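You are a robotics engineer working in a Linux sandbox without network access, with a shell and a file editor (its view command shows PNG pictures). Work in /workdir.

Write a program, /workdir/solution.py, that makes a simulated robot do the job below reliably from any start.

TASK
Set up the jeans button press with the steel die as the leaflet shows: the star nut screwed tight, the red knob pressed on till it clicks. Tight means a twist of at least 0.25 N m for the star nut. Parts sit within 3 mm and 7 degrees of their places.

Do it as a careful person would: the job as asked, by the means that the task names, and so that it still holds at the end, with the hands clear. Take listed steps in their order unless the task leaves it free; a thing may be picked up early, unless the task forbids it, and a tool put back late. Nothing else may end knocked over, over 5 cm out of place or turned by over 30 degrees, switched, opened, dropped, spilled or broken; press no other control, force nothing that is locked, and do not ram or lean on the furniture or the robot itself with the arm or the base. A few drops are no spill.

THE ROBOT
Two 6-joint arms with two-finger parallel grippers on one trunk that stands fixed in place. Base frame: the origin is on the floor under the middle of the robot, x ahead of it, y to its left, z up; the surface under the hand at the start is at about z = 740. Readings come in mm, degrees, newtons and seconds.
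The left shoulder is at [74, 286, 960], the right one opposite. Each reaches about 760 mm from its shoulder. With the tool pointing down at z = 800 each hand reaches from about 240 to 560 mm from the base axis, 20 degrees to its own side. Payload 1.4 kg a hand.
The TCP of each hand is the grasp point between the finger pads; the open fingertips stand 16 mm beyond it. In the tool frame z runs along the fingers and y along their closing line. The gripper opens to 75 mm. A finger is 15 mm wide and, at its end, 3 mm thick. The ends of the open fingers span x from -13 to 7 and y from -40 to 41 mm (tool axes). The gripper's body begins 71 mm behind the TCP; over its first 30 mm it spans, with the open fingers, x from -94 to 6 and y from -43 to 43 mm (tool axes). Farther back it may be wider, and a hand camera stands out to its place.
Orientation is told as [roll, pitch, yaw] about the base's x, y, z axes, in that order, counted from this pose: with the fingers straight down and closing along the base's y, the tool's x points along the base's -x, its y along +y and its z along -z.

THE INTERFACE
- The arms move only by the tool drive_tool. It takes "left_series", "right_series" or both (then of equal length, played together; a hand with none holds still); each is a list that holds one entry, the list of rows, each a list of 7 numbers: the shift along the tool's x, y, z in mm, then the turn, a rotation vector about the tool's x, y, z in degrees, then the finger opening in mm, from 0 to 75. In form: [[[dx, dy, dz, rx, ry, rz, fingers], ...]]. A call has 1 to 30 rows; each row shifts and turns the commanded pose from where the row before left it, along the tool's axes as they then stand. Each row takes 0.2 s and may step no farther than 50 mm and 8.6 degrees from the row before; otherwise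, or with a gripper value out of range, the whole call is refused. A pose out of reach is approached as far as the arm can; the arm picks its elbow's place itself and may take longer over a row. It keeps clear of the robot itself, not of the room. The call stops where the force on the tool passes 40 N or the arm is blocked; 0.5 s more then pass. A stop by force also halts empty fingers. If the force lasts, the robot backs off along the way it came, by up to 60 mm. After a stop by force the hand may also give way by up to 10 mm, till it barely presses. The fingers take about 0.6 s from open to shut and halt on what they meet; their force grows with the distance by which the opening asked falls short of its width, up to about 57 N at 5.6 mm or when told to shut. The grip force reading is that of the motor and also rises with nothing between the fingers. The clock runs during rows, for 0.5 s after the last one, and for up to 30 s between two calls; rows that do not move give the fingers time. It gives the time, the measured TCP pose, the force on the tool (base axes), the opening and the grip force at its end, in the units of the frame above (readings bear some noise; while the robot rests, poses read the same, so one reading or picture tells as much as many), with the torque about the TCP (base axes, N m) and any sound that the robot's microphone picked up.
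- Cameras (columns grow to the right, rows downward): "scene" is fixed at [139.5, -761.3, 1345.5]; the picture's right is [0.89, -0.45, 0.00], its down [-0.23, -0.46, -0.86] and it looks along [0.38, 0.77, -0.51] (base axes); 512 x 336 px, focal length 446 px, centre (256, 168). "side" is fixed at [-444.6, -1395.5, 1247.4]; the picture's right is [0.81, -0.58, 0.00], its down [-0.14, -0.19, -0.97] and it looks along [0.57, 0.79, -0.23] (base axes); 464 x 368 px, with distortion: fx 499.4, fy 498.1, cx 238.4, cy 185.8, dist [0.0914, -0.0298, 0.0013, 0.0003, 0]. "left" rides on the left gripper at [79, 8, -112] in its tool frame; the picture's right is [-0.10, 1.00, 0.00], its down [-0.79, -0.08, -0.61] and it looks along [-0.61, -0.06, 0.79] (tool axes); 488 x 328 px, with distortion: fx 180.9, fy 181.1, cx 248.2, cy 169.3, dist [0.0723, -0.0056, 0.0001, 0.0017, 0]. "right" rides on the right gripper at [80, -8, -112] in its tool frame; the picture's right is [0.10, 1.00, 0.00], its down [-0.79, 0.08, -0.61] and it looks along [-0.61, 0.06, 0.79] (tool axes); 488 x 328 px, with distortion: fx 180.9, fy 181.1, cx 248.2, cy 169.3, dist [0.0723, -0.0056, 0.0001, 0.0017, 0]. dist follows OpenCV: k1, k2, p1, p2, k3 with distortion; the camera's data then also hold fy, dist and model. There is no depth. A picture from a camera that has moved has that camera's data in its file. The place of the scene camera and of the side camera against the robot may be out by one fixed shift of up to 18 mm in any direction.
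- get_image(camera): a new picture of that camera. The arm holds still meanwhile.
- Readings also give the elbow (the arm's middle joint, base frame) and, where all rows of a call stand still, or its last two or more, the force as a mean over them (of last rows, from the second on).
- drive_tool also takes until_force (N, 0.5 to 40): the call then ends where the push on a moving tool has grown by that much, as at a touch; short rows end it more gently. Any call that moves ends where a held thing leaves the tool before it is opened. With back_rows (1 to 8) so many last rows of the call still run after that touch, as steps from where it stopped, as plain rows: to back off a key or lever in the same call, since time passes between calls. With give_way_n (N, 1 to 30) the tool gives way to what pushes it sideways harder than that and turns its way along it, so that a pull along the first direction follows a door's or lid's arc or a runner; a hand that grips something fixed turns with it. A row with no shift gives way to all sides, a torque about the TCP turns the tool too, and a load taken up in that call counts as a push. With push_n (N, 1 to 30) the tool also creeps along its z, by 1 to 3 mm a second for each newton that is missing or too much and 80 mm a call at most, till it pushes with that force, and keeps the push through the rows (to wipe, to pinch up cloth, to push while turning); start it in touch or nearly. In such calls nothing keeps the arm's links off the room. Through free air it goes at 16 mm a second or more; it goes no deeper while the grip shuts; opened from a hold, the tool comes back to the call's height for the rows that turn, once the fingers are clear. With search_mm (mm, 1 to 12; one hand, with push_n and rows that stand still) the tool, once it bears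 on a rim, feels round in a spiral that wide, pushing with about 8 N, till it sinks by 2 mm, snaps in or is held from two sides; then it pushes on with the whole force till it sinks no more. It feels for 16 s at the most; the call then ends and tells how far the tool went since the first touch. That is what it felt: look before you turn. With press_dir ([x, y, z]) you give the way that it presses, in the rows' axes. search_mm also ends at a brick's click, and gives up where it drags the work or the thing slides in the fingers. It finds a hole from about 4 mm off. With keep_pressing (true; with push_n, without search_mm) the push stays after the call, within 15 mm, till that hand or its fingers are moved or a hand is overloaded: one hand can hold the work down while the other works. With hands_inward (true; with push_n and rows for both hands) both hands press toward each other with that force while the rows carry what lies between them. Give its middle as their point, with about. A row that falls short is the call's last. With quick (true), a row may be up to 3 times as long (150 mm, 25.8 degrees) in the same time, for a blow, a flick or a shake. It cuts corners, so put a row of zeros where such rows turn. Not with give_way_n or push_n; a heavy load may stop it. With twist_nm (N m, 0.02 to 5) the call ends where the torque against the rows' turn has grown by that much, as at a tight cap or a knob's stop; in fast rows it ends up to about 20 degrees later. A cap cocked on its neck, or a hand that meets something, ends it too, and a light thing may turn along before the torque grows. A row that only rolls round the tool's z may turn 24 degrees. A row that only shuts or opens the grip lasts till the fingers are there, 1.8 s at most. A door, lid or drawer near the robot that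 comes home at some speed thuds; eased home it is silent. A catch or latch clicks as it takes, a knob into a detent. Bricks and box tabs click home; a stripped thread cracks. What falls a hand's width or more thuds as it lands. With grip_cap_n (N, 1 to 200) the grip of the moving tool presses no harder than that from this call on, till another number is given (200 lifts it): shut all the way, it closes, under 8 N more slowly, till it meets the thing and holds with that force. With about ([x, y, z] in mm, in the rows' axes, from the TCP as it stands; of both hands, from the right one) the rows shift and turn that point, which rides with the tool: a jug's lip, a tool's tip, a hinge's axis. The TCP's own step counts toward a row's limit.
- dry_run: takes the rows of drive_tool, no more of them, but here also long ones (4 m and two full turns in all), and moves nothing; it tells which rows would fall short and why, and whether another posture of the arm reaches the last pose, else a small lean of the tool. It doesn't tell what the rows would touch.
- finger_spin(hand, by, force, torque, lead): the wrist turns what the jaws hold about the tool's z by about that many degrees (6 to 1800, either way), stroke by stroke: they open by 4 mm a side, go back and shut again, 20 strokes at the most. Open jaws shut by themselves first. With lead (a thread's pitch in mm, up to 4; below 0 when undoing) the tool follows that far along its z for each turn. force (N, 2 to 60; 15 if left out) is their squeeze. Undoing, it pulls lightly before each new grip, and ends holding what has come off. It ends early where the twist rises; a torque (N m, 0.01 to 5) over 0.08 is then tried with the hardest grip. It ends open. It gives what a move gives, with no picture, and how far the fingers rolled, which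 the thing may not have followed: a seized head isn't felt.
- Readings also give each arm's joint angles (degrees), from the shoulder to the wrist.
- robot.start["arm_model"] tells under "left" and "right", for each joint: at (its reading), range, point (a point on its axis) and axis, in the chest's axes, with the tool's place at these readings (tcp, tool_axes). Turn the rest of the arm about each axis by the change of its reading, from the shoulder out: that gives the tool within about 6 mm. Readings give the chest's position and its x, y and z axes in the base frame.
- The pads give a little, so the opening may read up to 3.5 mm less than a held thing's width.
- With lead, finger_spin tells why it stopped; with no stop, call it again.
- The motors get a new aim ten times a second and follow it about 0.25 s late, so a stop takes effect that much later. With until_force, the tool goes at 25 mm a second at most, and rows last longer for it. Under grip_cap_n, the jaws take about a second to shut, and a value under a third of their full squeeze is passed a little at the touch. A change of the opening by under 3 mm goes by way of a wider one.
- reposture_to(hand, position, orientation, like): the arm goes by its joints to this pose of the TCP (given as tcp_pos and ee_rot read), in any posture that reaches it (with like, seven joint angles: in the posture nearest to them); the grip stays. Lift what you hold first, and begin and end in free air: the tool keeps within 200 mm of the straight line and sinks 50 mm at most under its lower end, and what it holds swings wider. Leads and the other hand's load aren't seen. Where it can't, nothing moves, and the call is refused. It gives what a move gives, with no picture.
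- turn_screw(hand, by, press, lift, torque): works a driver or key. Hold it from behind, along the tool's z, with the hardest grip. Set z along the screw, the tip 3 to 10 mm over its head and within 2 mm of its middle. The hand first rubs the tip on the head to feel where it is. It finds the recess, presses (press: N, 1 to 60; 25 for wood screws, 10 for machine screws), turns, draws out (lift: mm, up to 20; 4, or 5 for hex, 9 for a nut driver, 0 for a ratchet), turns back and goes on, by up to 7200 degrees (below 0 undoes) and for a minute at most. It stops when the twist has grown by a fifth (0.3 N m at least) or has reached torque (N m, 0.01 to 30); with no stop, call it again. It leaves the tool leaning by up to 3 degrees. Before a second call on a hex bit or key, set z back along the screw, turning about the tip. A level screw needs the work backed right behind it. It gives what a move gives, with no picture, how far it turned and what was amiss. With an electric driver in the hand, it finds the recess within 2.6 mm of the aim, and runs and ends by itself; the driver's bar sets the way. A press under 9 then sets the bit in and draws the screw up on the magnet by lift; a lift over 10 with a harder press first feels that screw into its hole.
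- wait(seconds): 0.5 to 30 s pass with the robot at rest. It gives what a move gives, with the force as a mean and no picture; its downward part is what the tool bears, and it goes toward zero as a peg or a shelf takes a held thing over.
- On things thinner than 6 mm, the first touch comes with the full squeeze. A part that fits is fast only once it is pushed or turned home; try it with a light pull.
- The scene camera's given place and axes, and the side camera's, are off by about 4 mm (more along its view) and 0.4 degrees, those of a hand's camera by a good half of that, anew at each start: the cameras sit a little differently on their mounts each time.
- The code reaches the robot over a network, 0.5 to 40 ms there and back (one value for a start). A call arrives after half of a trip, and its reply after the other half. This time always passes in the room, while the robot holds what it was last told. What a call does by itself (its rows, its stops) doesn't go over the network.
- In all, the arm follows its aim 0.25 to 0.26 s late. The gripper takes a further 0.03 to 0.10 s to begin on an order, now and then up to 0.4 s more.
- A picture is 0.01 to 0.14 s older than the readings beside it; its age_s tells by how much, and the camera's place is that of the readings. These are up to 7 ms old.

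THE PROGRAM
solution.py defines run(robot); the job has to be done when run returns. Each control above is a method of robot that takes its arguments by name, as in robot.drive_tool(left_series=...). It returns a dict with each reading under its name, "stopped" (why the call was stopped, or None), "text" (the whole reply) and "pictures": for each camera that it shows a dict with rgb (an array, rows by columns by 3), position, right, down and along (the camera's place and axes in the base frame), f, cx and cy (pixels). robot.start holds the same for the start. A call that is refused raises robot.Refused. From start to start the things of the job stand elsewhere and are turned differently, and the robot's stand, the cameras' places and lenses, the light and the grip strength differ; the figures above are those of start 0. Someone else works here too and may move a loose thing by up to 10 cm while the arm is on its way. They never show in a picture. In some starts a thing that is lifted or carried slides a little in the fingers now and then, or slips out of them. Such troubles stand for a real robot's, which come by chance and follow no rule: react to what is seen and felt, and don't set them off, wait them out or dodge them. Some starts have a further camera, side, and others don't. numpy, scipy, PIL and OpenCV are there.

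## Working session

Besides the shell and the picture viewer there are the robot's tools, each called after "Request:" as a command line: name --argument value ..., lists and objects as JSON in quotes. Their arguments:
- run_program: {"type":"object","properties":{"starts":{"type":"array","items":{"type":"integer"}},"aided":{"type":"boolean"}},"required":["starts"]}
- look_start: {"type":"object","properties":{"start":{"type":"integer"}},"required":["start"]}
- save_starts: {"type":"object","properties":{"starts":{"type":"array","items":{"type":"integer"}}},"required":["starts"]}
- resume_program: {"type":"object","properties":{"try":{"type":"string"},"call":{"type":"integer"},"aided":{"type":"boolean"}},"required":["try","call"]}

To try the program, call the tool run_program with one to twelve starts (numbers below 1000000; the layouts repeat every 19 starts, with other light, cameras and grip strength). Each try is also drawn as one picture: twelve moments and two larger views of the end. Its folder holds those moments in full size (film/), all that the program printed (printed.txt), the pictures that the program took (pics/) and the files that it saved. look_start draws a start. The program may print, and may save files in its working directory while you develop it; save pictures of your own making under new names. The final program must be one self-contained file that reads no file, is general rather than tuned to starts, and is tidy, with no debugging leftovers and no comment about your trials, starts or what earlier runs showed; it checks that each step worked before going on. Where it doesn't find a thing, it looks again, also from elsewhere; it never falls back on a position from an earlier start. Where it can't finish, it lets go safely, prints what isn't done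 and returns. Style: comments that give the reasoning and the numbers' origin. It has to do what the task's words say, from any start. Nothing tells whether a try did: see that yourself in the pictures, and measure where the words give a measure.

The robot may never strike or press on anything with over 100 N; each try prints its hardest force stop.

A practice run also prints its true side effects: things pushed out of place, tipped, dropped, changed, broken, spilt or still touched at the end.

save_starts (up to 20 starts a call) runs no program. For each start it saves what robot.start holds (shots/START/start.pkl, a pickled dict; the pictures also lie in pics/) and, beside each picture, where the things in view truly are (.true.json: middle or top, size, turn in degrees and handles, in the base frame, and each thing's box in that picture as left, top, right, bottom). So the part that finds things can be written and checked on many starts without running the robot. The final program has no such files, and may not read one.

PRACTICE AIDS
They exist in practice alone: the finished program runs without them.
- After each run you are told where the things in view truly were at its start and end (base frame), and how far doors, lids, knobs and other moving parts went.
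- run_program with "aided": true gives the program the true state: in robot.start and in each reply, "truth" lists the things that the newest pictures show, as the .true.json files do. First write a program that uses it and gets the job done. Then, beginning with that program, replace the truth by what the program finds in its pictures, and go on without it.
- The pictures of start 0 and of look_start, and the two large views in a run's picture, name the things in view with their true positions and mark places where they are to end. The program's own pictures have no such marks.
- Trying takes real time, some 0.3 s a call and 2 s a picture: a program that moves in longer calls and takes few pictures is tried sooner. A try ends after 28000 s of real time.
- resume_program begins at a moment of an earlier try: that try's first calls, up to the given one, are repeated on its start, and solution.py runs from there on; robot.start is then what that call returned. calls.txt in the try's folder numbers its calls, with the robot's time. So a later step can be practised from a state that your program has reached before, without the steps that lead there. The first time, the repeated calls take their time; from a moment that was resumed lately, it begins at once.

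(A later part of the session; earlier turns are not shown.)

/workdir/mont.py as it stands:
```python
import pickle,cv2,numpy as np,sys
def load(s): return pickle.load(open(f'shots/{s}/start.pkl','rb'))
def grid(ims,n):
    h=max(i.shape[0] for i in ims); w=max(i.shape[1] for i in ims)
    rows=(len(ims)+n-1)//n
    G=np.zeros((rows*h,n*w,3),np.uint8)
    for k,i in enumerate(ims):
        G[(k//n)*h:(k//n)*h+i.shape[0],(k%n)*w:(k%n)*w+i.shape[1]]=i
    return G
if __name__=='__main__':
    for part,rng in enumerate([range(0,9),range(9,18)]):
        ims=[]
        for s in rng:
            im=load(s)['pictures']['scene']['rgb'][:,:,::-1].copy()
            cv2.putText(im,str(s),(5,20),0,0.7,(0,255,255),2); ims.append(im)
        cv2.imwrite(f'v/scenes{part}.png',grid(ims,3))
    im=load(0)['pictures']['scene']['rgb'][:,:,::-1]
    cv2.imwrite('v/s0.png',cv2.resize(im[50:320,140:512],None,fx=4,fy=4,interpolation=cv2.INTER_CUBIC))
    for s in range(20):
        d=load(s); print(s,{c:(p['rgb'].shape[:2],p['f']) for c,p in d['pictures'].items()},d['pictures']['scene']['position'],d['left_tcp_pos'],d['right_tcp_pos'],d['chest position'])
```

View /workdir/v/a.png

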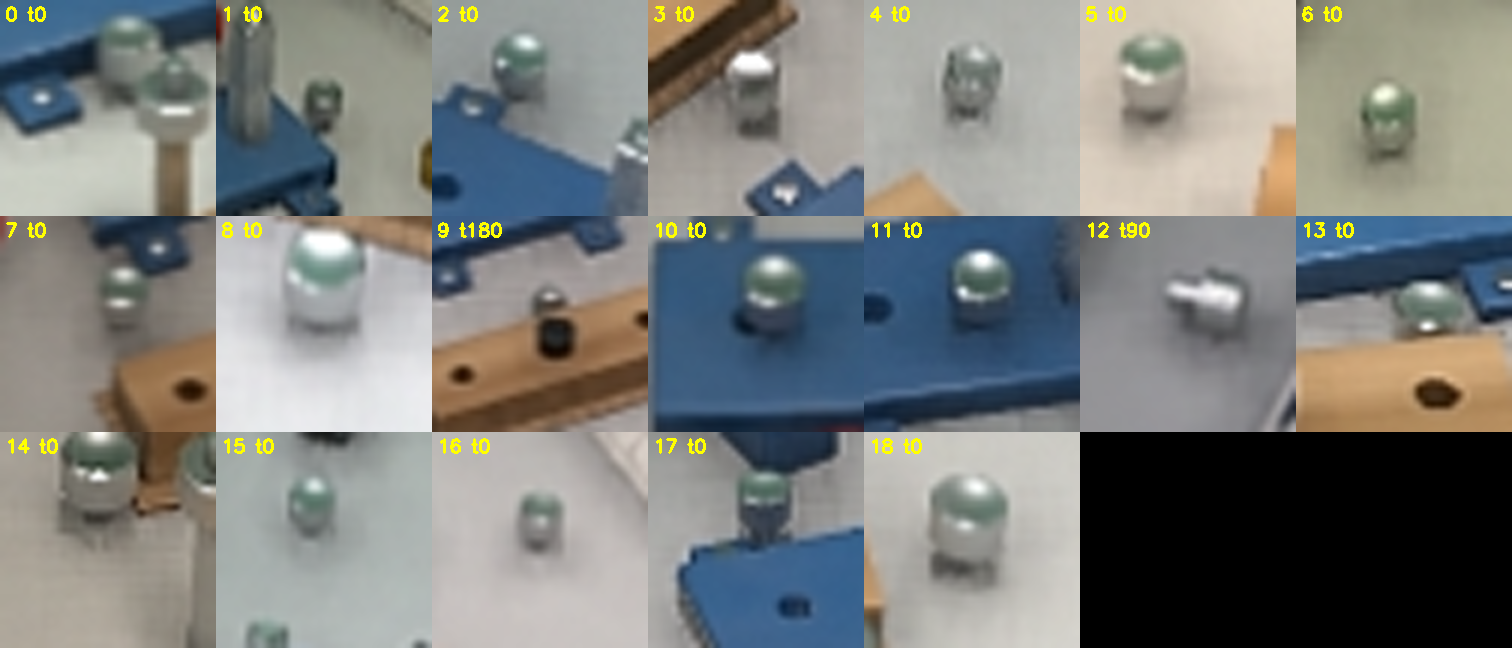

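```bash
cd /workdir; mkdir -p src; cat > src/kin0.py <<'E'
import numpy as np, cv2, pickle, time
from scipy.spatial.transform import Rotation as Rot
DOWN=np.diag([-1.,1.,-1.])
def rv(v): return cv2.Rodrigues(np.asarray(v,float).reshape(3,1))[0]
def rlog(R): return Rot.from_matrix(R).as_rotvec()
def rpy(a): return Rot.from_euler('xyz',a,degrees=True).as_matrix()@DOWN
def tool(yaw,lean):
    # lean>0: fingers point forward (away from the camera's side)
    return rpy([0,-lean,yaw])
class Chain:
    def __init__(s,m,chest,axes):
        keep=[0,1,3,4,5,6]; A=np.array(axes).T; c=np.array(chest)
        s.at=np.array(m['at'])[keep]; s.rng=np.array(m['range'])[keep]
        s.pt=np.array(m['point'])[keep]@A.T+c; s.ax=np.array(m['axis'])[keep]@A.T
        s.ax/=np.linalg.norm(s.ax,axis=1)[:,None]
        s.p0=A@np.array(m['tcp'])+c; U,_,V=np.linalg.svd(A@np.array(m['tool_axes']).T); s.R0=U@V
    def fk(s,q,full=False):
        R=np.eye(3); t=np.zeros(3); P=[];X=[]
        for i in range(6):
            P.append(R@s.pt[i]+t); X.append(R@s.ax[i])
            Ri=rv(s.ax[i]*np.radians(q[i]-s.at[i])); t=R@(s.pt[i]-Ri@s.pt[i])+t; R=R@Ri
        if full: return R@s.p0+t,R@s.R0,np.array(P),np.array(X)
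        return R@s.p0+t,R@s.R0
    def ik(s,p,R,q=None):
        q=np.array(s.at if q is None else q,float)
        for it in range(80):
            pp,RR,P,X=s.fk(q,True)
            e=np.r_[p-pp,200*rlog(R@RR.T)]
            if np.abs(e).max()<.02: break
            J=np.c_[np.cross(X,pp-P),200*X].T
            d=np.degrees(np.linalg.solve(J.T@J+25*np.eye(6),J.T@e)); d*=min(1,15/np.abs(d).max())
            q=np.clip(q+d,s.rng[:,0],s.rng[:,1])
        return q,np.abs(e).max()
class Bot:
    def __init__(s,robot):
        s.r=robot; s.last=robot.start; s.log=[]
        s.cmd={h:s.pose(h) for h in('left','right')}; s.open={h:75. for h in('left','right')}
    def pose(s,h): return np.array(s.last[h+'_tcp_pos'],float),rpy(s.last[h+'_ee_rot'])
    def note(s,res,tag):
        if 'left_tcp_pos' in res: s.last=res
        d=dict(res); d['tag']=tag; d['cmd']={h:(s.cmd[h][0].copy(),s.cmd[h][1].copy()) for h in s.cmd}; d['state']={k:v for k,v in s.last.items() if k not in('pictures','text')}; s.log.append(d); return res
    def go(s,h,p,R,step=30,still=0,opening=None,tag='',**kw):
        if opening is not None: s.open[h]=opening
        p0,R0=s.cmd[h]; p=np.array(p,float); w=rlog(R0.T@R)
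        n=int(max(1,np.ceil(np.linalg.norm(p-p0)/step),np.ceil(np.degrees(np.linalg.norm(w))/7)))
        rows=[[*((R0@rv(w*k/n)).T@(p-p0)/n),*np.degrees(w/n),s.open[h]] for k in range(n)]+[[0]*6+[s.open[h]]]*still
        rows=[[float(x) for x in r] for r in rows]
        s.cmd[h]=(p,R)
        for k in range(0,len(rows),30):
            res=s.note(s.r.drive_tool(**{h+'_series':[rows[k:k+30]]},**kw),tag)
            if res['stopped']: print('STOP',res['stopped']); break
        return res
    def show(s,h,tag=''):
        p,R=s.pose(h); l=s.last
        print(tag,'t',l['time_s'],'p',p,'err',np.round(p-s.cmd[h][0],1),np.round(np.degrees(rlog(R@s.cmd[h][1].T)),1),'F',l[h+'_force'],'q',l[h+'_joint angles'],'o',l[h+'_opening'],l[h+'_grip_force'])
    def pic(s,c,tag=''): return s.note(s.r.get_image(camera=c),tag)
    def save(s): pickle.dump(s.log,open('log.pkl','wb'))
E
cat > src/e1.py <<'E'
def run(robot):
    import os; print(os.getcwd(),os.listdir('.'))
    b=Bot(robot); st=robot.start; b.note(st,'start')
    C={h:Chain(st['arm_model'][h],st['chest position'],st['chest axes']) for h in('left','right')}
    t=time.time()
    r=b.go('right',[300,-300,1000],tool(0,10)); print(r['text'],r.keys(),time.time()-t); b.show('right')
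    r=b.pic('right'); print(r['text'],r.keys(),time.time()-t)
    h='left'
    b.go(h,[440,40,900],tool(-25,20)); b.show(h,'a'); b.pic(h)
    for k in range(2): b.go(h,*b.cmd[h]); b.show(h,'zero')
    for ax in range(3):
      for sg in (1,-1):
        for k in range(6):
            b.go(h,b.cmd[h][0]+np.eye(3)[ax]*1.5*sg,b.cmd[h][1]); b.show(h,f'{ax} {sg}')
    for p,y,l in [([560,80,960],-15,25),([620,60,930],-10,25),([620,-20,900],-20,30),([600,100,870],0,25),([430,20,830],-25,10),([420,10,800],-10,20),([450,50,810],-80,10),([400,60,830],-40,0)]:
        q,e=C[h].ik(np.array(p,float),tool(y,l)); print(np.round(q,1),e)
        if p[0]==430: b.go(h,[430,60,920],tool(y,l))
        b.go(h,p,tool(y,l)); b.show(h); b.pic(h)
        qq=np.array(b.last[h+'_joint angles'])[[0,1,3,4,5,6]]; pp,RR=C[h].fk(qq); print('  fk-read',np.round(pp-b.pose(h)[0],2),np.round(np.degrees(rlog(RR@b.pose(h)[1].T)),2))
    b.go(h,*b.cmd[h],opening=0,still=3); b.show(h); b.pic(h); b.pic('scene')
    print(time.time()-t)
    b.save()
E
cat src/kin0.py src/e1.py > solution.py
```

```text
(no output)
```

Request:
run_program --starts '[0]' --aided true

```text
start 0: the program ran to its end; ended at 47 s after 62 calls; force stops 0; side effects: none; picture: runs/002_start0/film.png
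truly, at the start (base frame, mm): steel die middle [489.0, -72.0, 753.0], turned -69.0 degrees; guide ring middle [391.0, -61.0, 749.0], turned -36.0 degrees; square riser middle [575.0, 102.0, 765.0], turned -31.0 degrees; press head middle [358.0, 78.0, 754.0], turned -141.0 degrees; return spring middle [346.0, -170.0, 754.0], turned -78.0 degrees; ram middle [455.0, -171.0, 787.0], turned -143.0 degrees; star nut middle [317.0, -236.0, 750.0], turned -116.0 degrees; palm knob middle [316.0, -66.0, 756.0], turned -134.0 degrees; eyelet die middle [506.0, -196.0, 771.0], turned -84.0 degrees; die block middle [506.0, -196.0, 755.0], turned -84.0 degrees; yellow t-shirt middle [406.0, -387.0, 761.0], its own corners (two of the hem, then the upper outer ends) [[339.0, -349.0, 742.0], [456.0, -472.0, 742.0], [464.0, -439.0, 780.0], [356.0, -282.0, 741.0]], the middle of its top edge [503.0, -406.0, 744.0], 24% lying open
truly, at the end (base frame, mm): steel die middle [489.0, -72.0, 753.0], turned -69.0 degrees; guide ring middle [391.0, -61.0, 749.0], turned -36.0 degrees; square riser middle [575.0, 102.0, 765.0], turned -31.0 degrees; press head middle [358.0, 78.0, 754.0], turned -141.0 degrees; return spring middle [346.0, -170.0, 754.0], turned -78.0 degrees; ram middle [455.0, -171.0, 787.0], turned -143.0 degrees; star nut middle [317.0, -236.0, 750.0], turned -116.0 degrees; palm knob middle [316.0, -66.0, 756.0], turned -134.0 degrees; yellow t-shirt middle [406.0, -387.0, 761.0], its own corners (two of the hem, then the upper outer ends) [[339.0, -349.0, 742.0], [456.0, -472.0, 742.0], [464.0, -439.0, 780.0], [356.0, -282.0, 741.0]], the middle of its top edge [503.0, -406.0, 744.0], 24% lying open; eyelet die middle [506.0, -196.0, 771.0], turned -84.0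 degrees; die block middle [506.0, -196.0, 755.0], turned -84.0 degrees
-0.4, 0.0] q [34.5, 34.5, 0.0, 76.9, 48.9, 93.4, 9.1] o 75.0 0.1
2 -1 t 30.3 p [440.2  41.6 901.7] err [0.2 1.6 0.2] [ 0.1 -0.   0.2] F [0.9, -0.4, 0.7] q [34.6, 34.5, 0.0, 77.1, 48.7, 93.4, 9.2] o 75.0 0.0
2 -1 t 31.1 p [440.6  41.  902. ] err [0.6 1.  2. ] [ 0.  -0.2  0.2] F [4.2, -1.7, 1.6] q [34.6, 34.5, 0.0, 77.2, 48.4, 93.5, 9.2] o 75.0 0.1
[24.2 60.1 19.8 75.2 93.9  8.4] 4.972214755906293
 t 32.6 p [553.3  77.7 957.7] err [-6.7 -2.3 -2.3] [-0.2 -0.  -0.7] F [-3.1, 1.5, -0.2] q [24.7, 61.1, 0.0, 17.6, 76.5, 93.7, 8.3] o 75.0 0.0
  fk-read [-0.13  0.07  0.19] [0.05 0.04 0.06]
[23.9 67.  17.  69.3 95.8 12.5] 37.212451936164484
 t 33.4 p [554.4  77.  956.6] err [-65.6  17.   26.6] [-0.1 -0.2 -5.6] F [-0.5, -0.2, 0.2] q [24.8, 62.2, 0.0, 15.9, 77.1, 93.7, 8.3] o 75.0 0.1
  fk-read [-0.46 -0.62 -0.79] [-0.01  0.16 -0.09]
[30.4 77.   4.9 66.6 95.2  9. ] 38.16533490641564
 t 34.5 p [ 5.469e+02 -1.000e-01  9.264e+02] err [-73.1  19.9  26.4] [ 0.1 -0.  -5.1] F [-7.2, 4.3, -2.1] q [32.2, 58.4, 0.0, 32.0, 59.8, 93.6, 6.1] o 75.0 0.1
  fk-read [-0.14  0.17 -0.09] [-0.    0.01  0.02]
[21.4 76.   8.8 71.6 98.9 19.5] 2.4270239165437033
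 t 36.1 p [539.4 117.9 888.2] err [-60.6  17.9  18.2] [-0.1  0.8 -5.8] F [0.2, -0.7, -0.8] q [21.6, 44.4, 0.0, 64.5, 47.6, 96.3, 14.5] o 75.0 0.1
  fk-read [-0.02 -0.09  0.26] [-0.05 -0.07  0.01]
[36.7 49.2 67.8 53.1 92.  11.6] 0.00010638401907991778
 t 39.4 p [360.7  56.8 856. ] err [-69.3  36.8  26. ] [-0.3  0.  -5.5] F [-0.7, -0.3, 1.3] q [38.5, 29.9, 0.0, 94.4, 45.7, 91.1, 8.0] o 75.0 0.2
  fk-read [0.03 0.06 0.1 ] [0.01 0.05 0.01]
[39.8 43.  87.  32.5 99.8 28.3] 0.006928498749743994
 t 40.5 p [350.   49.3 822. ] err [-70.   39.3  22. ] [ 0.   0.6 -5.4] F [3.4, -1.7, -0.5] q [41.7, 25.7, 0.0, 110.0, 26.7, 98.3, 25.0] o 75.0 0.1
  fk-read [ 0.01 -0.39  0.49] [-0.07  0.03 -0.02]
[ 33.9  50.2  70.6  52.2  82.8 -45.6] 0.00021479938558390034
 t 43.3 p [383.4  83.6 835.9] err [-66.6  33.6  25.9] [ 0.1 -0.2 -5.7] F [0.5, -0.5, -0.8] q [35.5, 31.8, 0.0, 96.1, 45.5, 82.6, -49.7] o 75.0 0.1
  fk-read [0.19 0.04 0.46] [ 0.01 -0.08  0.05]
[35.7 48.1 70.8 61.1 90.  -4.3] 0.0031227595211476
 t 45.0 p [335.9  99.3 852.5] err [-64.1  39.3  22.5] [-0.   0.1 -5.5] F [2.8, -1.9, -0.1] q [37.1, 29.9, 0.0, 96.2, 54.0, 89.9, -8.4] o 75.0 0.0
  fk-read [-0.26 -0.23  0.31] [-0.01  0.01 -0.01]
 t 46.8 p [335.4  99.9 853.2] err [-64.6  39.9  23.2] [-0.1  0.4 -5.3] F [0.2, 0.5, 0.1] q [37.0, 29.9, 0.0, 96.2, 54.2, 89.8, -8.3] o 0.0 31.4
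28.139489889144897
```

```bash
cd /workdir; ls runs/002_start0 runs/002_start0/pics | head -50; cut -c1-420 runs/002_start0/printed.txt | head -32;  sed -n 33,75p runs/002_start0/printed.txt | cut -c1-110; python3 -c "
import pickle
L=pickle.load(open('runs/002_start0/log.pkl','rb'))
for l in L[42:]:
    t=[x for x in l['text'].split('\n') if not x.startswith(('left_','right_','chest','time_s'))]
    print([x[:200] for x in t],list(l['pictures']))
"
```

```text
runs/002_start0:
calls.txt
film
film.png
log.pkl
pics
printed.txt
solution.py

runs/002_start0/pics:
000_left.json
000_left.png
000_right.json
000_right.png
000_scene.json
000_scene.png
000_side.json
000_side.png
002_right.json
002_right.png
004_left.json
004_left.png
050_left.json
050_left.png
052_left.json
052_left.png
054_left.json
054_left.png
057_left.json
057_left.png
060_left.json
060_left.png
062_left.json
062_left.png
065_left.json
065_left.png
067_left.json
067_left.png
069_left.json
069_left.png
070_scene.json
070_scene.png
/workdir/runs/002_start0 ['.link', 'solution.py', 'printed.txt', 'pics']
time_s: 1.6
left_tcp_pos: [270.6, 33.3, 1004.0]
left_ee_rot: [-0.5, -0.1, -0.2]
left_force: [-0.3, 0.1, 0.2]
left_ft_torque: [-0.01, -0.01, 0.0]
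left_opening: 75.0
left_grip_force: 0.1
left_joint angles: [46.2, 21.7, 0.0, 73.1, 84.7, 89.7, 46.0]
left_elbow: [142.5, 216.9, 1206.2]
right_tcp_pos: [300.5, -302.3, 999.9]
right_ee_rot: [-0.3, -9.5, 0.1]
right_force: [4.1, 0.9, 2.4]
right_ft_torque: [-0.07, 0.07, -0.06]
right_opening: 75.0
right_grip_force: 0.0
right_joint angles: [-0.3, -5.9, 0.0, 104.8, 71.6, 90.3, -0.3]
right_elbow: [56.9, -299.0, 1223.4]
right joints allow a turn about the tool's z of: [120.0, -120.0]
chest position: [0.0, -0.2, 960.0]
chest axes: [[1.0, 0.0, 0.0], [0.0, 1.0, 0.0], [0.0, 0.0, 1.0]] dict_keys(['stopped', 'text', 'time_s', 'left_tcp_pos', 'left_ee_rot', 'left_force', 'left_ft_torque', 'left_opening', 'left_grip_force', 'left_joint angles', 'left_elbow', 'right_tcp_pos', 'right_ee_rot', 'right_force', 'right_ft_torque', 'right_opening', 'right_grip_force', 'right_joint angles', 'right_elbow', "right joints allow a turn about the tool'
 t 1.6 p [ 300.5 -302.3  999.9] err [ 0.5 -2.3 -0.1] [-0.3  0.5  0. ] F [4.1, 0.9, 2.4] q [-0.3, -5.9, 0.0, 104.8, 71.6, 90.3, -0.3] o 75.0 0.0
taken dict_keys(['stopped', 'text', 'taken', 'truth', 'pictures']) 1.2378718852996826
a t 3.5 p [439.   39.8 902. ] err [-1.  -0.2  2. ] [ 0.  -0.2  0.3] F [-3.8, 2.2, 0.1] q [34.8, 34.3, 0.0, 77.4, 48.4, 93.5, 9.5] o 75.0 0.0
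zero t 4.3 p [439.   39.9 902.3] err [-1.  -0.1  2.3] [ 0.  -0.2  0.3] F [-1.2, -0.6, -0.1] q [34.8, 34.3, 0.0, 77.4, 48.4, 93.6, 9.5] o 75.0 0.1
zero t 5.0 p [439.   39.9 902.2] err [-1.  -0.1  2.2] [ 0.  -0.2  0.3] F [-1.2, 0.5, -0.1] q [34.8, 34.3, 0.0, 77.4, 48.4, 93.6, 9.5] o 75.0 0.1
0 1 t 5.7 p [439.9  39.8 901.6] err [-1.6 -0.2  1.6] [ 0.  -0.2  0.3] F [-1.2, 0.2, -0.1] q [34.8, 34.5, 0.0, 77.2, 48.4, 93.6, 9.5] o 75.0 0.0
0 1 t 6.4 p [442.6  39.9 902. ] err [-0.4 -0.1  2. ] [-0.  -0.3  0.4] F [-3.8, 2.6, -1.3] q [34.6, 34.9, 0.0, 76.6, 48.5, 93.5, 9.4] o 75.0 0.1
0 1 t 7.2 p [444.4  39.8 901.9] err [-0.1 -0.2  1.9] [-0.1 -0.4  0.4] F [-4.0, 1.6, -0.3] q [34.5, 35.2, 0.0, 76.2, 48.5, 93.5, 9.2] o 75.0 0.0
0 1 t 7.9 p [446.   39.5 901. ] err [ 0.  -0.5  1. ] [-0.1 -0.5  0.4] F [-2.0, 1.2, -0.4] q [34.4, 35.5, 0.0, 75.7, 48.6, 93.5, 9.2] o 75.0 0.1
0 1 t 8.6 p [447.4  39.9 901.4] err [-0.1 -0.1  1.4] [-0.1 -0.4  0.3] F [-1.3, 0.2, 1.6] q [34.3, 35.8, 0.0, 75.2, 48.9, 93.5, 9.0] o 75.0 0.0
0 1 t 9.3 p [449.1  40.3 901.2] err [0.1 0.3 1.2] [ 0.  -0.4  0.5] F [-1.7, 1.3, -0.1] q [34.1, 36.1, 0.0, 74.9, 48.9, 93.5, 8.9] o 75.0 0.0
0 -1 t 10.1 p [448.8  39.8 901.4] err [ 1.3 -0.2  1.4] [-0.  -0.5  0.4] F [-0.4, -0.6, -0.2] q [34.2, 36.0, 0.
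0 -1 t 10.8 p [447.5  40.2 900.3] err [1.5 0.2 0.3] [ 0.1 -0.3  0.4] F [1.1, -0.6, 1.1] q [34.2, 36.0, 0.0, 75
0 -1 t 11.5 p [445.5  40.8 897.8] err [ 1.   0.8 -2.2] [0.3 0.1 0.3] F [0.9, -0.7, 0.8] q [34.3, 36.0, 0.0, 75
0 -1 t 12.2 p [443.   42.1 896.4] err [ 0.   2.1 -3.6] [0.5 0.3 0.2] F [1.7, -1.5, 1.3] q [34.4, 35.7, 0.0, 76
0 -1 t 12.9 p [442.   42.1 897.3] err [ 0.5  2.1 -2.7] [0.4 0.2 0.2] F [7.3, -4.2, 0.4] q [34.4, 35.4, 0.0, 76
0 -1 t 13.7 p [441.   41.9 897.6] err [ 1.   1.9 -2.4] [0.5 0.3 0.3] F [1.0, -1.1, 0.5] q [34.5, 35.3, 0.0, 76
1 1 t 14.4 p [440.4  42.5 897.3] err [ 0.4  1.  -2.7] [0.5 0.3 0.3] F [1.6, -0.7, 0.1] q [34.5, 35.2, 0.0, 77.
1 1 t 15.1 p [440.1  43.9 897.1] err [ 0.1  0.9 -2.9] [0.5 0.3 0.4] F [2.0, -1.1, 0.0] q [34.4, 34.9, 0.0, 77.
1 1 t 15.8 p [440.   45.4 897.5] err [ 0.   0.9 -2.5] [0.4 0.2 0.4] F [1.4, -1.9, 0.7] q [34.2, 34.6, 0.0, 78.
1 1 t 16.6 p [439.9  46.5 897.6] err [-0.1  0.5 -2.4] [0.4 0.2 0.4] F [2.2, -1.9, 1.0] q [34.1, 34.4, 0.0, 78.
1 1 t 17.3 p [439.6  47.5 896.5] err [-0.4  0.  -3.5] [0.4 0.2 0.4] F [2.0, -2.5, 0.1] q [34.0, 34.2, 0.0, 78.
1 1 t 18.0 p [439.   48.9 896.7] err [-1.  -0.1 -3.3] [0.4 0.2 0.4] F [1.1, -1.4, 0.5] q [33.9, 34.0, 0.0, 79.
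1 -1 t 18.7 p [439.2  49.1 896.6] err [-0.8  1.6 -3.4] [0.5 0.2 0.3] F [1.0, -0.5, -0.2] q [33.9, 34.0, 0.0, 7
1 -1 t 19.5 p [439.1  47.6 897.2] err [-0.9  1.6 -2.8] [0.5 0.1 0.2] F [-0.3, 1.1, -0.4] q [34.1, 34.0, 0.0, 7
1 -1 t 20.2 p [440.2  46.1 898.6] err [ 0.2  1.6 -1.4] [ 0.3 -0.1  0.2] F [-1.5, 0.9, -0.1] q [34.1, 34.1, 0.0
1 -1 t 20.9 p [440.9  45.  899.8] err [ 0.9  2.  -0.2] [ 0.1 -0.3  0.3] F [-1.3, 1.5, -0.9] q [34.2, 34.1, 0.0
1 -1 t 21.6 p [440.8  42.4 901.5] err [0.8 0.9 1.5] [-0.1 -0.4  0.2] F [-1.1, 1.2, -0.5] q [34.4, 34.2, 0.0, 7
1 -1 t 22.4 p [442.   40.6 902. ] err [2.  0.6 2. ] [-0.1 -0.4  0.2] F [-1.2, 1.3, -0.4] q [34.5, 34.6, 0.0, 7
2 1 t 23.1 p [441.7  40.7 902.3] err [1.7 0.7 0.8] [-0.1 -0.4  0.2] F [-1.1, 0.5, 0.8] q [34.5, 34.5, 0.0, 77.
2 1 t 23.8 p [441.5  41.2 902.6] err [ 1.5  1.2 -0.4] [ 0.  -0.2  0.2] F [-3.9, 2.1, -0.8] q [34.5, 34.6, 0.0,
2 1 t 24.5 p [441.   41.1 904.5] err [1.  1.1 0. ] [ 0.  -0.2  0.2] F [-1.6, 1.7, -1.4] q [34.5, 34.5, 0.0, 76
2 1 t 25.3 p [441.2  41.1 905.8] err [ 1.2  1.1 -0.2] [-0.  -0.3  0.2] F [5.2, -3.9, 0.4] q [34.6, 34.5, 0.0, 
2 1 t 26.0 p [441.5  41.4 907.3] err [ 1.5  1.4 -0.2] [ 0.  -0.2  0.2] F [4.3, -2.4, 1.3] q [34.5, 34.5, 0.0, 
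2 1 t 26.7 p [440.8  41.4 907. ] err [ 0.8  1.4 -2. ] [ 0.1 -0.   0.2] F [0.5, 1.8, -0.6] q [34.6, 34.5, 0.0, 
2 -1 t 27.4 p [440.8  41.3 906.8] err [ 0.8  1.3 -0.7] [ 0.1 -0.   0.2] F [-0.4, 0.9, -0.8] q [34.6, 34.5, 0.0
2 -1 t 28.2 p [441.2  41.  906.7] err [1.2 1.  0.7] [ 0.  -0.1  0.2] F [0.9, -0.2, 1.0] q [34.6, 34.5, 0.0, 76
2 -1 t 28.9 p [440.4  41.6 904.4] err [ 0.4  1.6 -0.1] [ 0.1 -0.   0.2] F [0.5, 0.2, 2.0] q [34.6, 34.5, 0.0, 
2 -1 t 29.6 p [440.6  42.2 903.1] err [0.6 2.2 0.1] [ 0.1 -0.   0.2] F [0.9, -0.4, 0.0] q [34.5, 34.5, 0.0, 76
2 -1 t 30.3 p [440.2  41.6 901.7] err [0.2 1.6 0.2] [ 0.1 -0.   0.2] F [0.9, -0.4, 0.7] q [34.6, 34.5, 0.0, 77
2 -1 t 31.1 p [440.6  41.  902. ] err [0.6 1.  2. ] [ 0.  -0.2  0.2] F [4.2, -1.7, 1.6] q [34.6, 34.5, 0.0, 77
[24.2 60.1 19.8 75.2 93.9  8.4] 4.972214755906293
 t 32.6 p [553.3  77.7 957.7] err [-6.7 -2.3 -2.3] [-0.2 -0.  -0.7] F [-3.1, 1.5, -0.2] q [24.7, 61.1, 0.0, 17
  fk-read [-0.13  0.07  0.19] [0.05 0.04 0.06]
[23.9 67.  17.  69.3 95.8 12.5] 37.212451936164484
 t 33.4 p [554.4  77.  956.6] err [-65.6  17.   26.6] [-0.1 -0.2 -5.6] F [-0.5, -0.2, 0.2] q [24.8, 62.2, 0.0,
  fk-read [-0.46 -0.62 -0.79] [-0.01  0.16 -0.09]
[30.4 77.   4.9 66.6 95.2  9. ] 38.16533490641564
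 t 34.5 p [ 5.469e+02 -1.000e-01  9.264e+02] err [-73.1  19.9  26.4] [ 0.1 -0.  -5.1] F [-7.2, 4.3, -2.1] q [3
  fk-read [-0.14  0.17 -0.09] [-0.    0.01  0.02]
[21.4 76.   8.8 71.6 98.9 19.5] 2.4270239165437033
 t 36.1 p [539.4 117.9 888.2] err [-60.6  17.9  18.2] [-0.1  0.8 -5.8] F [0.2, -0.7, -0.8] q [21.6, 44.4, 0.0,
  fk-read [-0.02 -0.09  0.26] [-0.05 -0.07  0.01]
[36.7 49.2 67.8 53.1 92.  11.6] 0.00010638401907991778
["left joints allow a turn about the tool's z of: [130.0, -110.0]"] []
["left hand out of reach, approached as far as the arm can: row 5 (row 5: the arm can't take that pose from this posture; short by 9.0 mm and 1.0 degrees)", "left joints allow a turn about the tool's z of: [130.0, -110.0]"] []
['taken'] ['left']
["left hand out of reach, approached as far as the arm can: row 1 (row 1: the arm can't take that pose from this posture; short by 21.0 mm and 1.0 degrees)", "left joints allow a turn about the tool's z of: [130.0, -110.0]"] []
['taken'] ['left']
["left joints allow a turn about the tool's z of: [120.0, -110.0]"] []
['taken'] ['left']
["left joints allow a turn about the tool's z of: [130.0, -100.0]"] []
['taken'] ['left']
["left joints allow a turn about the tool's z of: [120.0, -120.0]"] []
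["left joints allow a turn about the tool's z of: [130.0, -110.0]"] []
['taken'] ['left']
["left joints allow a turn about the tool's z of: [150.0, -90.0]"] []
['taken'] ['left']
["left joints allow a turn about the tool's z of: [60.0, -170.0]"] []
['taken'] ['left']
["left joints allow a turn about the tool's z of: [110.0, -130.0]"] []
['taken'] ['left']
["left joints allow a turn about the tool's z of: [110.0, -130.0]"] []
['taken'] ['left']
['taken'] ['scene']
```

```bash
cd /workdir; cat > pv.py <<'E'
import sys,glob,cv2,os
from mont import grid
# pv.py run cols scale name...
run=glob.glob(f'runs/{sys.argv[1]}*')[0]; n=int(sys.argv[2]); sc=float(sys.argv[3]); ims=[]
for a in sys.argv[4:]:
    for f in sorted(glob.glob(f'{run}/pics/{a}*.png')):
        im=cv2.resize(cv2.imread(f),None,fx=sc,fy=sc,interpolation=cv2.INTER_CUBIC); cv2.putText(im,os.path.basename(f)[:-4],(5,16),0,0.5,(0,255,255),1); ims.append(im)
cv2.imwrite('v/a.png',grid(ims,n))
E
python3 pv.py 002 2 1.6 004 052 054 057 062 069
```

```text
(no output)
```

View /workdir/v/a.png

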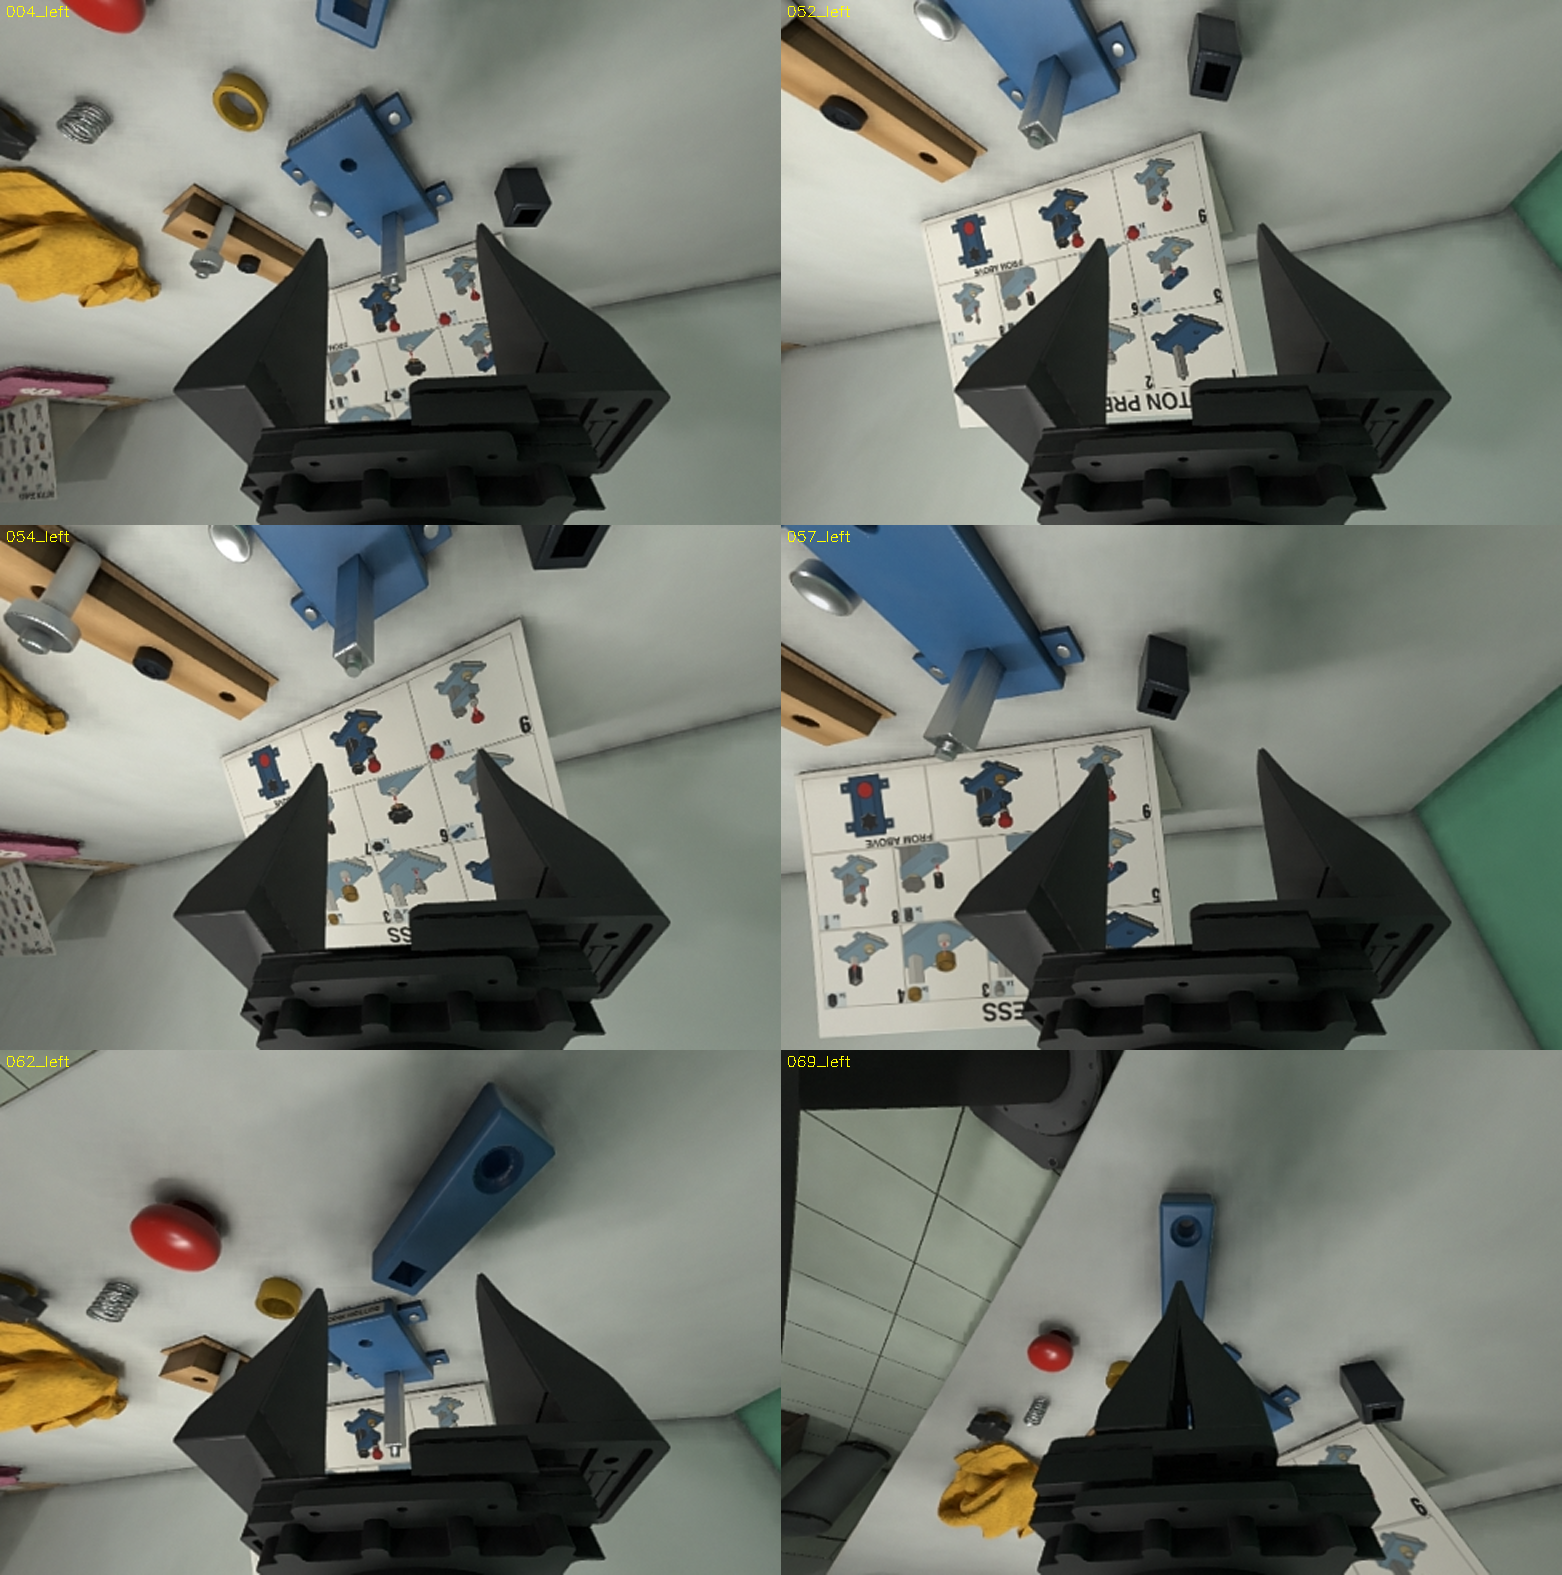

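```bash
cd /workdir; cat > camfit.py <<'E'
import numpy as np,pickle,json,cv2,itertools
from scipy.optimize import least_squares
exec(open('src/kin0.py').read())
def camR(p):
    U,_,V=np.linalg.svd(np.array([p['right'],p['down'],p['along']]).T); return U@V
def proj(p,R,c,X):
    d=(np.asarray(X)-c)@R; x=d[...,0]/d[...,2]; y=d[...,1]/d[...,2]
    k=p.get('dist',np.zeros(5)); r2=x*x+y*y; g=1+k[0]*r2+k[1]*r2**2+k[4]*r2**3
    return np.stack([p['cx']+p['f']*(x*g+2*k[2]*x*y+k[3]*(r2+2*x*x)),p['cy']+p.get('fy',p['f'])*(y*g+k[2]*(r2+2*y*y)+2*k[3]*x*y)],-1)
CR=np.array(list(itertools.product([-.5,.5],repeat=3)))
def corners(t): return (CR*t['size'])@rv([0,0,np.radians(t['yaw'])]).T+t['centre']
def fit(p,things):
    h,w=p['rgb'].shape[:2]; R0=camR(p); c0=np.array(p['position'])
    T=[t for t in things if 'size' in t and t.get('tilt')==0 and 'box' in t and t['name']!='leaflet']
    def res(x):
        o=[]
        for t in T:
            u=proj(p,R0@rv(x[3:]),c0+R0@x[:3],corners(t)); b=np.r_[u.min(0),u.max(0)]; B=np.array(t['box'])
            ok=(B>0)&(B<[w,h,w,h]); o+=list((b-B)[ok])
        return np.r_[o,x[:3]/100]
    r=least_squares(res,np.zeros(6),loss='soft_l1')
    return r.x,np.sqrt(np.mean(r.fun**2)),len(r.fun)-3,R0@rv(r.x[3:]),c0+R0@r.x[:3]
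if __name__=='__main__':
  np.set_printoptions(precision=1,suppress=True,linewidth=200)
  for s in range(20):
    d=pickle.load(open(f'shots/{s}/start.pkl','rb'))
    o=[]
    for c in('left','right'):
        p=d['pictures'][c]; x,e,n,R,cc=fit(p,json.load(open(f'shots/{s}/pics/000_{c}.true.json'))['things'])
        Rt=rpy(d[c+'_ee_rot']); pt=np.array(d[c+'_tcp_pos']); D=R@camR(p).T
        if n>14: o.append(f"{c} n{n} e{e:.2f} rot(tool) {np.degrees(Rt.T@rlog(D))} dcam {Rt.T@(cc-p['position'])} dtcp {Rt.T@(cc+D@(pt-p['position'])-pt)}")
    print(s,' | '.join(o))
  L=pickle.load(open('runs/002_start0/log.pkl','rb')); print(L[4]['truth'] if isinstance(L[4]['truth'],dict) else L[4]['truth'][:2]); print(L[5].get('truth','none')[:1])
E
python3 camfit.py | cut -c1-700
```

```text
0 left n36 e5.61 rot(tool) [-0.7  2.  -1.3] dcam [-7.9 -4.5 -7.2] dtcp [-4.  -1.3 -4.4] | right n36 e2.66 rot(tool) [5.3 4.5 3.1] dcam [-29.9  33.8 -23.5] dtcp [-20.8  19.  -17.6]
1 left n36 e2.86 rot(tool) [ 2.9  1.7 -0.2] dcam [-5.5 -1.1 -4.5] dtcp [-2.2 -6.4 -2.8]
2 left n40 e4.88 rot(tool) [ 0.5 -0.5 -3.4] dcam [ 10.1 -14.   -5. ] dtcp [  8.7 -10.4  -5.8] | right n27 e3.06 rot(tool) [ 3.6  1.7 -3.5] dcam [  6.4  -4.5 -65.7] dtcp [ 10.3  -6.9 -62.9]
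3 left n40 e3.95 rot(tool) [ 2.3  0.6 -1. ] dcam [ 7.5 -2.4 -7.3] dtcp [ 8.4 -5.5 -6.8] | right n35 e2.96 rot(tool) [4.7 1.2 0.5] dcam [ -6.8  16.8 -21.3] dtcp [ -4.5   6.8 -19.4]
4 left n36 e2.71 rot(tool) [1.2 1.8 2. ] dcam [-2.3 15.3 -6.9] dtcp [ 1.6 10.2 -4.7]
5 left n36 e3.36 rot(tool) [-2.8  0.7  1.1] dcam [  3.9  -2.7 -11.3] dtcp [  5.4   1.4 -10. ] | right n32 e5.01 rot(tool) [ 3.   0.7 -0.7] dcam [ -0.7   6.5 -11.8] dtcp [  0.7   1.6 -10.6]
6 left n36 e2.21 rot(tool) [ 1.1 -0.5  0.4] dcam [ -0.9   1.3 -15.3] dtcp [ -1.8  -1.4 -16.2]
7 left n40 e2.86 rot(tool) [-2.1  0.2 -1.5] dcam [ -6.7  -2.3 -11. ] dtcp [ -6.5   4.  -10.6] | right n40 e2.58 rot(tool) [-1.9  1.2  3.8] dcam [ -1.7   5.7 -14.8] dtcp [  0.2   4.1 -13.4]
8 left n32 e4.59 rot(tool) [ 1.2 -5.9  2.7] dcam [28.3 -3.9 13.5] dtcp [ 17.8 -10.3   4.6] | right n40 e2.43 rot(tool) [ 1.9 -0.6  0.8] dcam [ 0.1  5.4 -7.5] dtcp [-1.2  0.5 -8.2]
9 left n36 e2.93 rot(tool) [0.4 1.  1.6] dcam [-4.9 -2.1 -9.8] dtcp [-2.7 -5.1 -8.5] | right n32 e2.08 rot(tool) [ 0.4  0.5 -2. ] dcam [ 0.6  2.9 -8.4] dtcp [ 1.9  4.9 -7.7]
10 left n39 e2.71 rot(tool) [-2.1  1.4 -5.4] dcam [ -5.6 -17.5 -15.4] dtcp [ -2.9  -5.8 -13.3] | right n32 e2.30 rot(tool) [1.1 3.7 3.4] dcam [ -3.2  11.4 -17.5] dtcp [  4.    4.8 -12.5]
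11 left n40 e2.78 rot(tool) [-1.1  1.6 -0.1] dcam [ -9.9  -9.2 -27.2] dtcp [ -6.8  -7.  -25. ] | right n24 e2.29 rot(tool) [4.5 1.2 0. ] dcam [ -1.2  20.6 -18.3] dtcp [  1.2  11.7 -16.4]
12 left n32 e3.63 rot(tool) [0.1 1.4 4.1] dcam [-19.6  21.7 -11.9] dtcp [-16.1  15.8 -10. ] | right n23 e3.45 rot(tool) [ 5.5 -4.1  1.3] dcam [ 28.1  -4.2 -24.7] dtcp [ 20.2 -16.7 -30.6]
13 left n40 e2.93 rot(tool) [-2.8  4.5 -2.3] dcam [ -9.3 -12.  -16.8] dtcp [ -0.5  -3.3 -10.6] | right n40 e2.69 rot(tool) [-0.5 -2.3  0.6] dcam [12.5  5.1 -8.3] dtcp [  8.    5.3 -11.6]
14 left n34 e3.76 rot(tool) [-4.5 -2.   0.2] dcam [  9.6 -10.4  -7.6] dtcp [  5.8  -2.  -10.2] | right n40 e2.29 rot(tool) [3.3 3.8 9. ] dcam [-16.9  24.2 -20.3] dtcp [ -9.1   5.4 -15.3]
15 left n40 e2.47 rot(tool) [-1.1  1.1 -2.5] dcam [ -6.5  -0.1 -11.6] dtcp [ -4.5   5.3 -10.1] | right n32 e2.41 rot(tool) [ 0.4 -2.1  1.7] dcam [6.6 5.2 3.3] dtcp [2.4 2.  0.4]
16 left n36 e3.38 rot(tool) [-1.4  6.1 -3.5] dcam [-25.9   1.5 -24.6] dtcp [-13.6   8.9 -16.6] | right n36 e2.37 rot(tool) [ 0.1 -1.3 -0.5] dcam [-4.3 10.1 -6.2] dtcp [-6.8 10.7 -8.1]
17 left n32 e3.30 rot(tool) [ 1.  -0.4 -0.3] dcam [ -3.4   1.3 -15.6] dtcp [ -4.3  -0.2 -16.3] | right n40 e4.77 rot(tool) [ 0.9  2.7 -1.9] dcam [ -5.3   2.  -14.6] dtcp [  0.3   2.8 -10.9]
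18 left n40 e2.53 rot(tool) [ 0.5 -5.6 -1.6] dcam [ 20.8 -12.6  -0.8] dtcp [ 10.  -11.1  -9.1] | right n32 e2.49 rot(tool) [-0.6  0.6  1.3] dcam [  0.6   3.7 -10.2] dtcp [ 1.5  3.1 -9.5]
19 left n36 e4.92 rot(tool) [-1.2  1.8 -1.4] dcam [ -0.   -7.5 -15.3] dtcp [  3.4  -3.3 -12.8] | right n40 e2.96 rot(tool) [2.5 1.1 2.4] dcam [ -0.8  14.1 -12.5] dtcp [  1.2   5.9 -10.8]
[{'name': 'steel die', 'centre': [489.0, -72.0, 753.0], 'size': [22.0, 22.0, 26.0], 'yaw': -69.0, 'tilt': 0, 'foot_top_z': [740.0, 766.0]}, {'name': 'guide ring', 'centre': [391.0, -61.0, 749.0], 'size': [32.0, 32.0, 18.0], 'yaw': -36.0, 'tilt': 0, 'foot_top_z': [740.0, 758.0]}]
[{'name': 'steel die', 'centre': [489.0, -72.0, 753.0], 'size': [22.0, 22.0, 26.0], 'yaw': -69.0, 'tilt': 0, 'foot_top_z': [740.0, 766.0]}]
```

```bash
cd /workdir; cat > t1.py <<'E'
from camfit import *
np.set_printoptions(precision=1,suppress=True,linewidth=200)
p=pickle.load(open('shots/0/start.pkl','rb'))['pictures']['scene']; R=camR(p); c=p['position']
def bp(u,v,z):
    u=(u+.5)/4+140-.0; v=(v+.5)/4+50-.0; d=R@[(u-p['cx'])/p['f'],(v-p['cy'])/p['f'],1]; return c+d*(z-c[2])/d[2]
for n,u,v,z in [('L',325,592,760),('F',375,660,760),('R',608,590,760),('B',547,525,760),('hole',405,600,760),('post',527,566,760),('ring',311,680,758),('riser',483,412,790),('eye',633,727,784),('ear1',428,673,746),('ear2',582,629,746)]: print(n,bp(u,v,z))
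for z in (830,835,840,845,850): print(bp(528,452,z),bp(528,439,z))
E
python3 t1.py
cat > src/e2.py <<'E'
def run(robot):
    b=Bot(robot); st=robot.start; b.note(st,'start')
    C={h:Chain(st['arm_model'][h],st['chest position'],st['chest axes']) for h in('left','right')}
    T={t['name']:t for t in st['truth']}
    blk=T['die block']; a=np.radians(blk['yaw']+90); fw=np.array([np.cos(a),np.sin(a),0]); lf=np.array([-fw[1],fw[0],0])
    ctr=np.array(blk['centre'])+165*lf
    rng=np.random.default_rng(int(abs(st['left_tcp_pos'][1])*10))
    b.go('right',[280,-330,1000],tool(0,0)); b.go('left',[280,330,1000],tool(0,0))
    names=['steel die','guide ring','square riser','press head','star nut','return spring','ram','palm knob']
    for h,sg in(('left',1),('right',-1)):
        n=0
        for tries in range(3000):
            tg=ctr if (n%2==0 or tries%50>40) else np.array(T[names[(n//2)%8]]['centre'])
            az=np.degrees(np.arctan2(tg[1]-300*sg,tg[0]-60))
            R=tool(az+rng.uniform(-100,100),rng.uniform(-20,35))@rv([np.radians(rng.uniform(-12,12)),0,0])
            d=np.array([-np.sin(x:=np.radians(rng.uniform(5,35))),rng.uniform(-.15,.15),np.cos(x)])
            cam=tg-R@d*rng.uniform(170,290); p=cam-R@[79,8*sg,-112]
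            if p[2]<885 or (p-ctr)@fw>110 or p[1]*sg<-110: continue
            q,e=C[h].ik(p,R)
            if e>.1 or q[2]<30 or abs(q[3])>82 or abs(q[5])>110: continue
            ok=True; p0,R0=b.cmd[h]
            for f in (.25,.5,.75):
                q,e=C[h].ik(p0+(p-p0)*f,R0@rv(rlog(R0.T@R)*f)); ok&=e<.1 and q[2]>25 and abs(q[3])<85 and abs(q[5])<113
            if not ok: continue
            r=b.go(h,p,R,still=1)
            if 'out of reach' in r['text'] or r['stopped']: print(r['text'][-400:]); b.cmd[h]=b.pose(h)
            b.pic(h); n+=1
            if n>=24: break
        b.go(h,[330,250*sg,1000],tool(0,15)); b.go(h,[280,330*sg,1000],tool(0,0)); b.pic(h)
        for o in (50,25,0,75): b.go(h,*b.cmd[h],opening=o,still=3); b.pic(h)
    b.save()
E
cat src/kin0.py src/e2.py > solution.py
```

```text
L [446.6  29.5 760. ]
F [445.7 -42.5 760. ]
R [592.9 -41.6 760. ]
B [595.1  34.9 760. ]
hole [484.3   1.6 760. ]
post [563.   1. 760.]
ring [408.8 -40.9 758. ]
riser [600.2 130.5 790. ]
eye [ 524.8 -179.2  784. ]
ear1 [474.3 -49.2 746. ]
ear2 [570.6 -51.4 746. ]
[568.5  12.7 830. ] [575.6  25.8 830. ]
[564.3   5.1 835. ] [571.4  18.2 835. ]
[560.2  -2.4 840. ] [567.1  10.6 840. ]
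[556.   -9.9 845. ] [562.9   2.9 845. ]
[551.8 -17.4 850. ] [558.7  -4.7 850. ]
```

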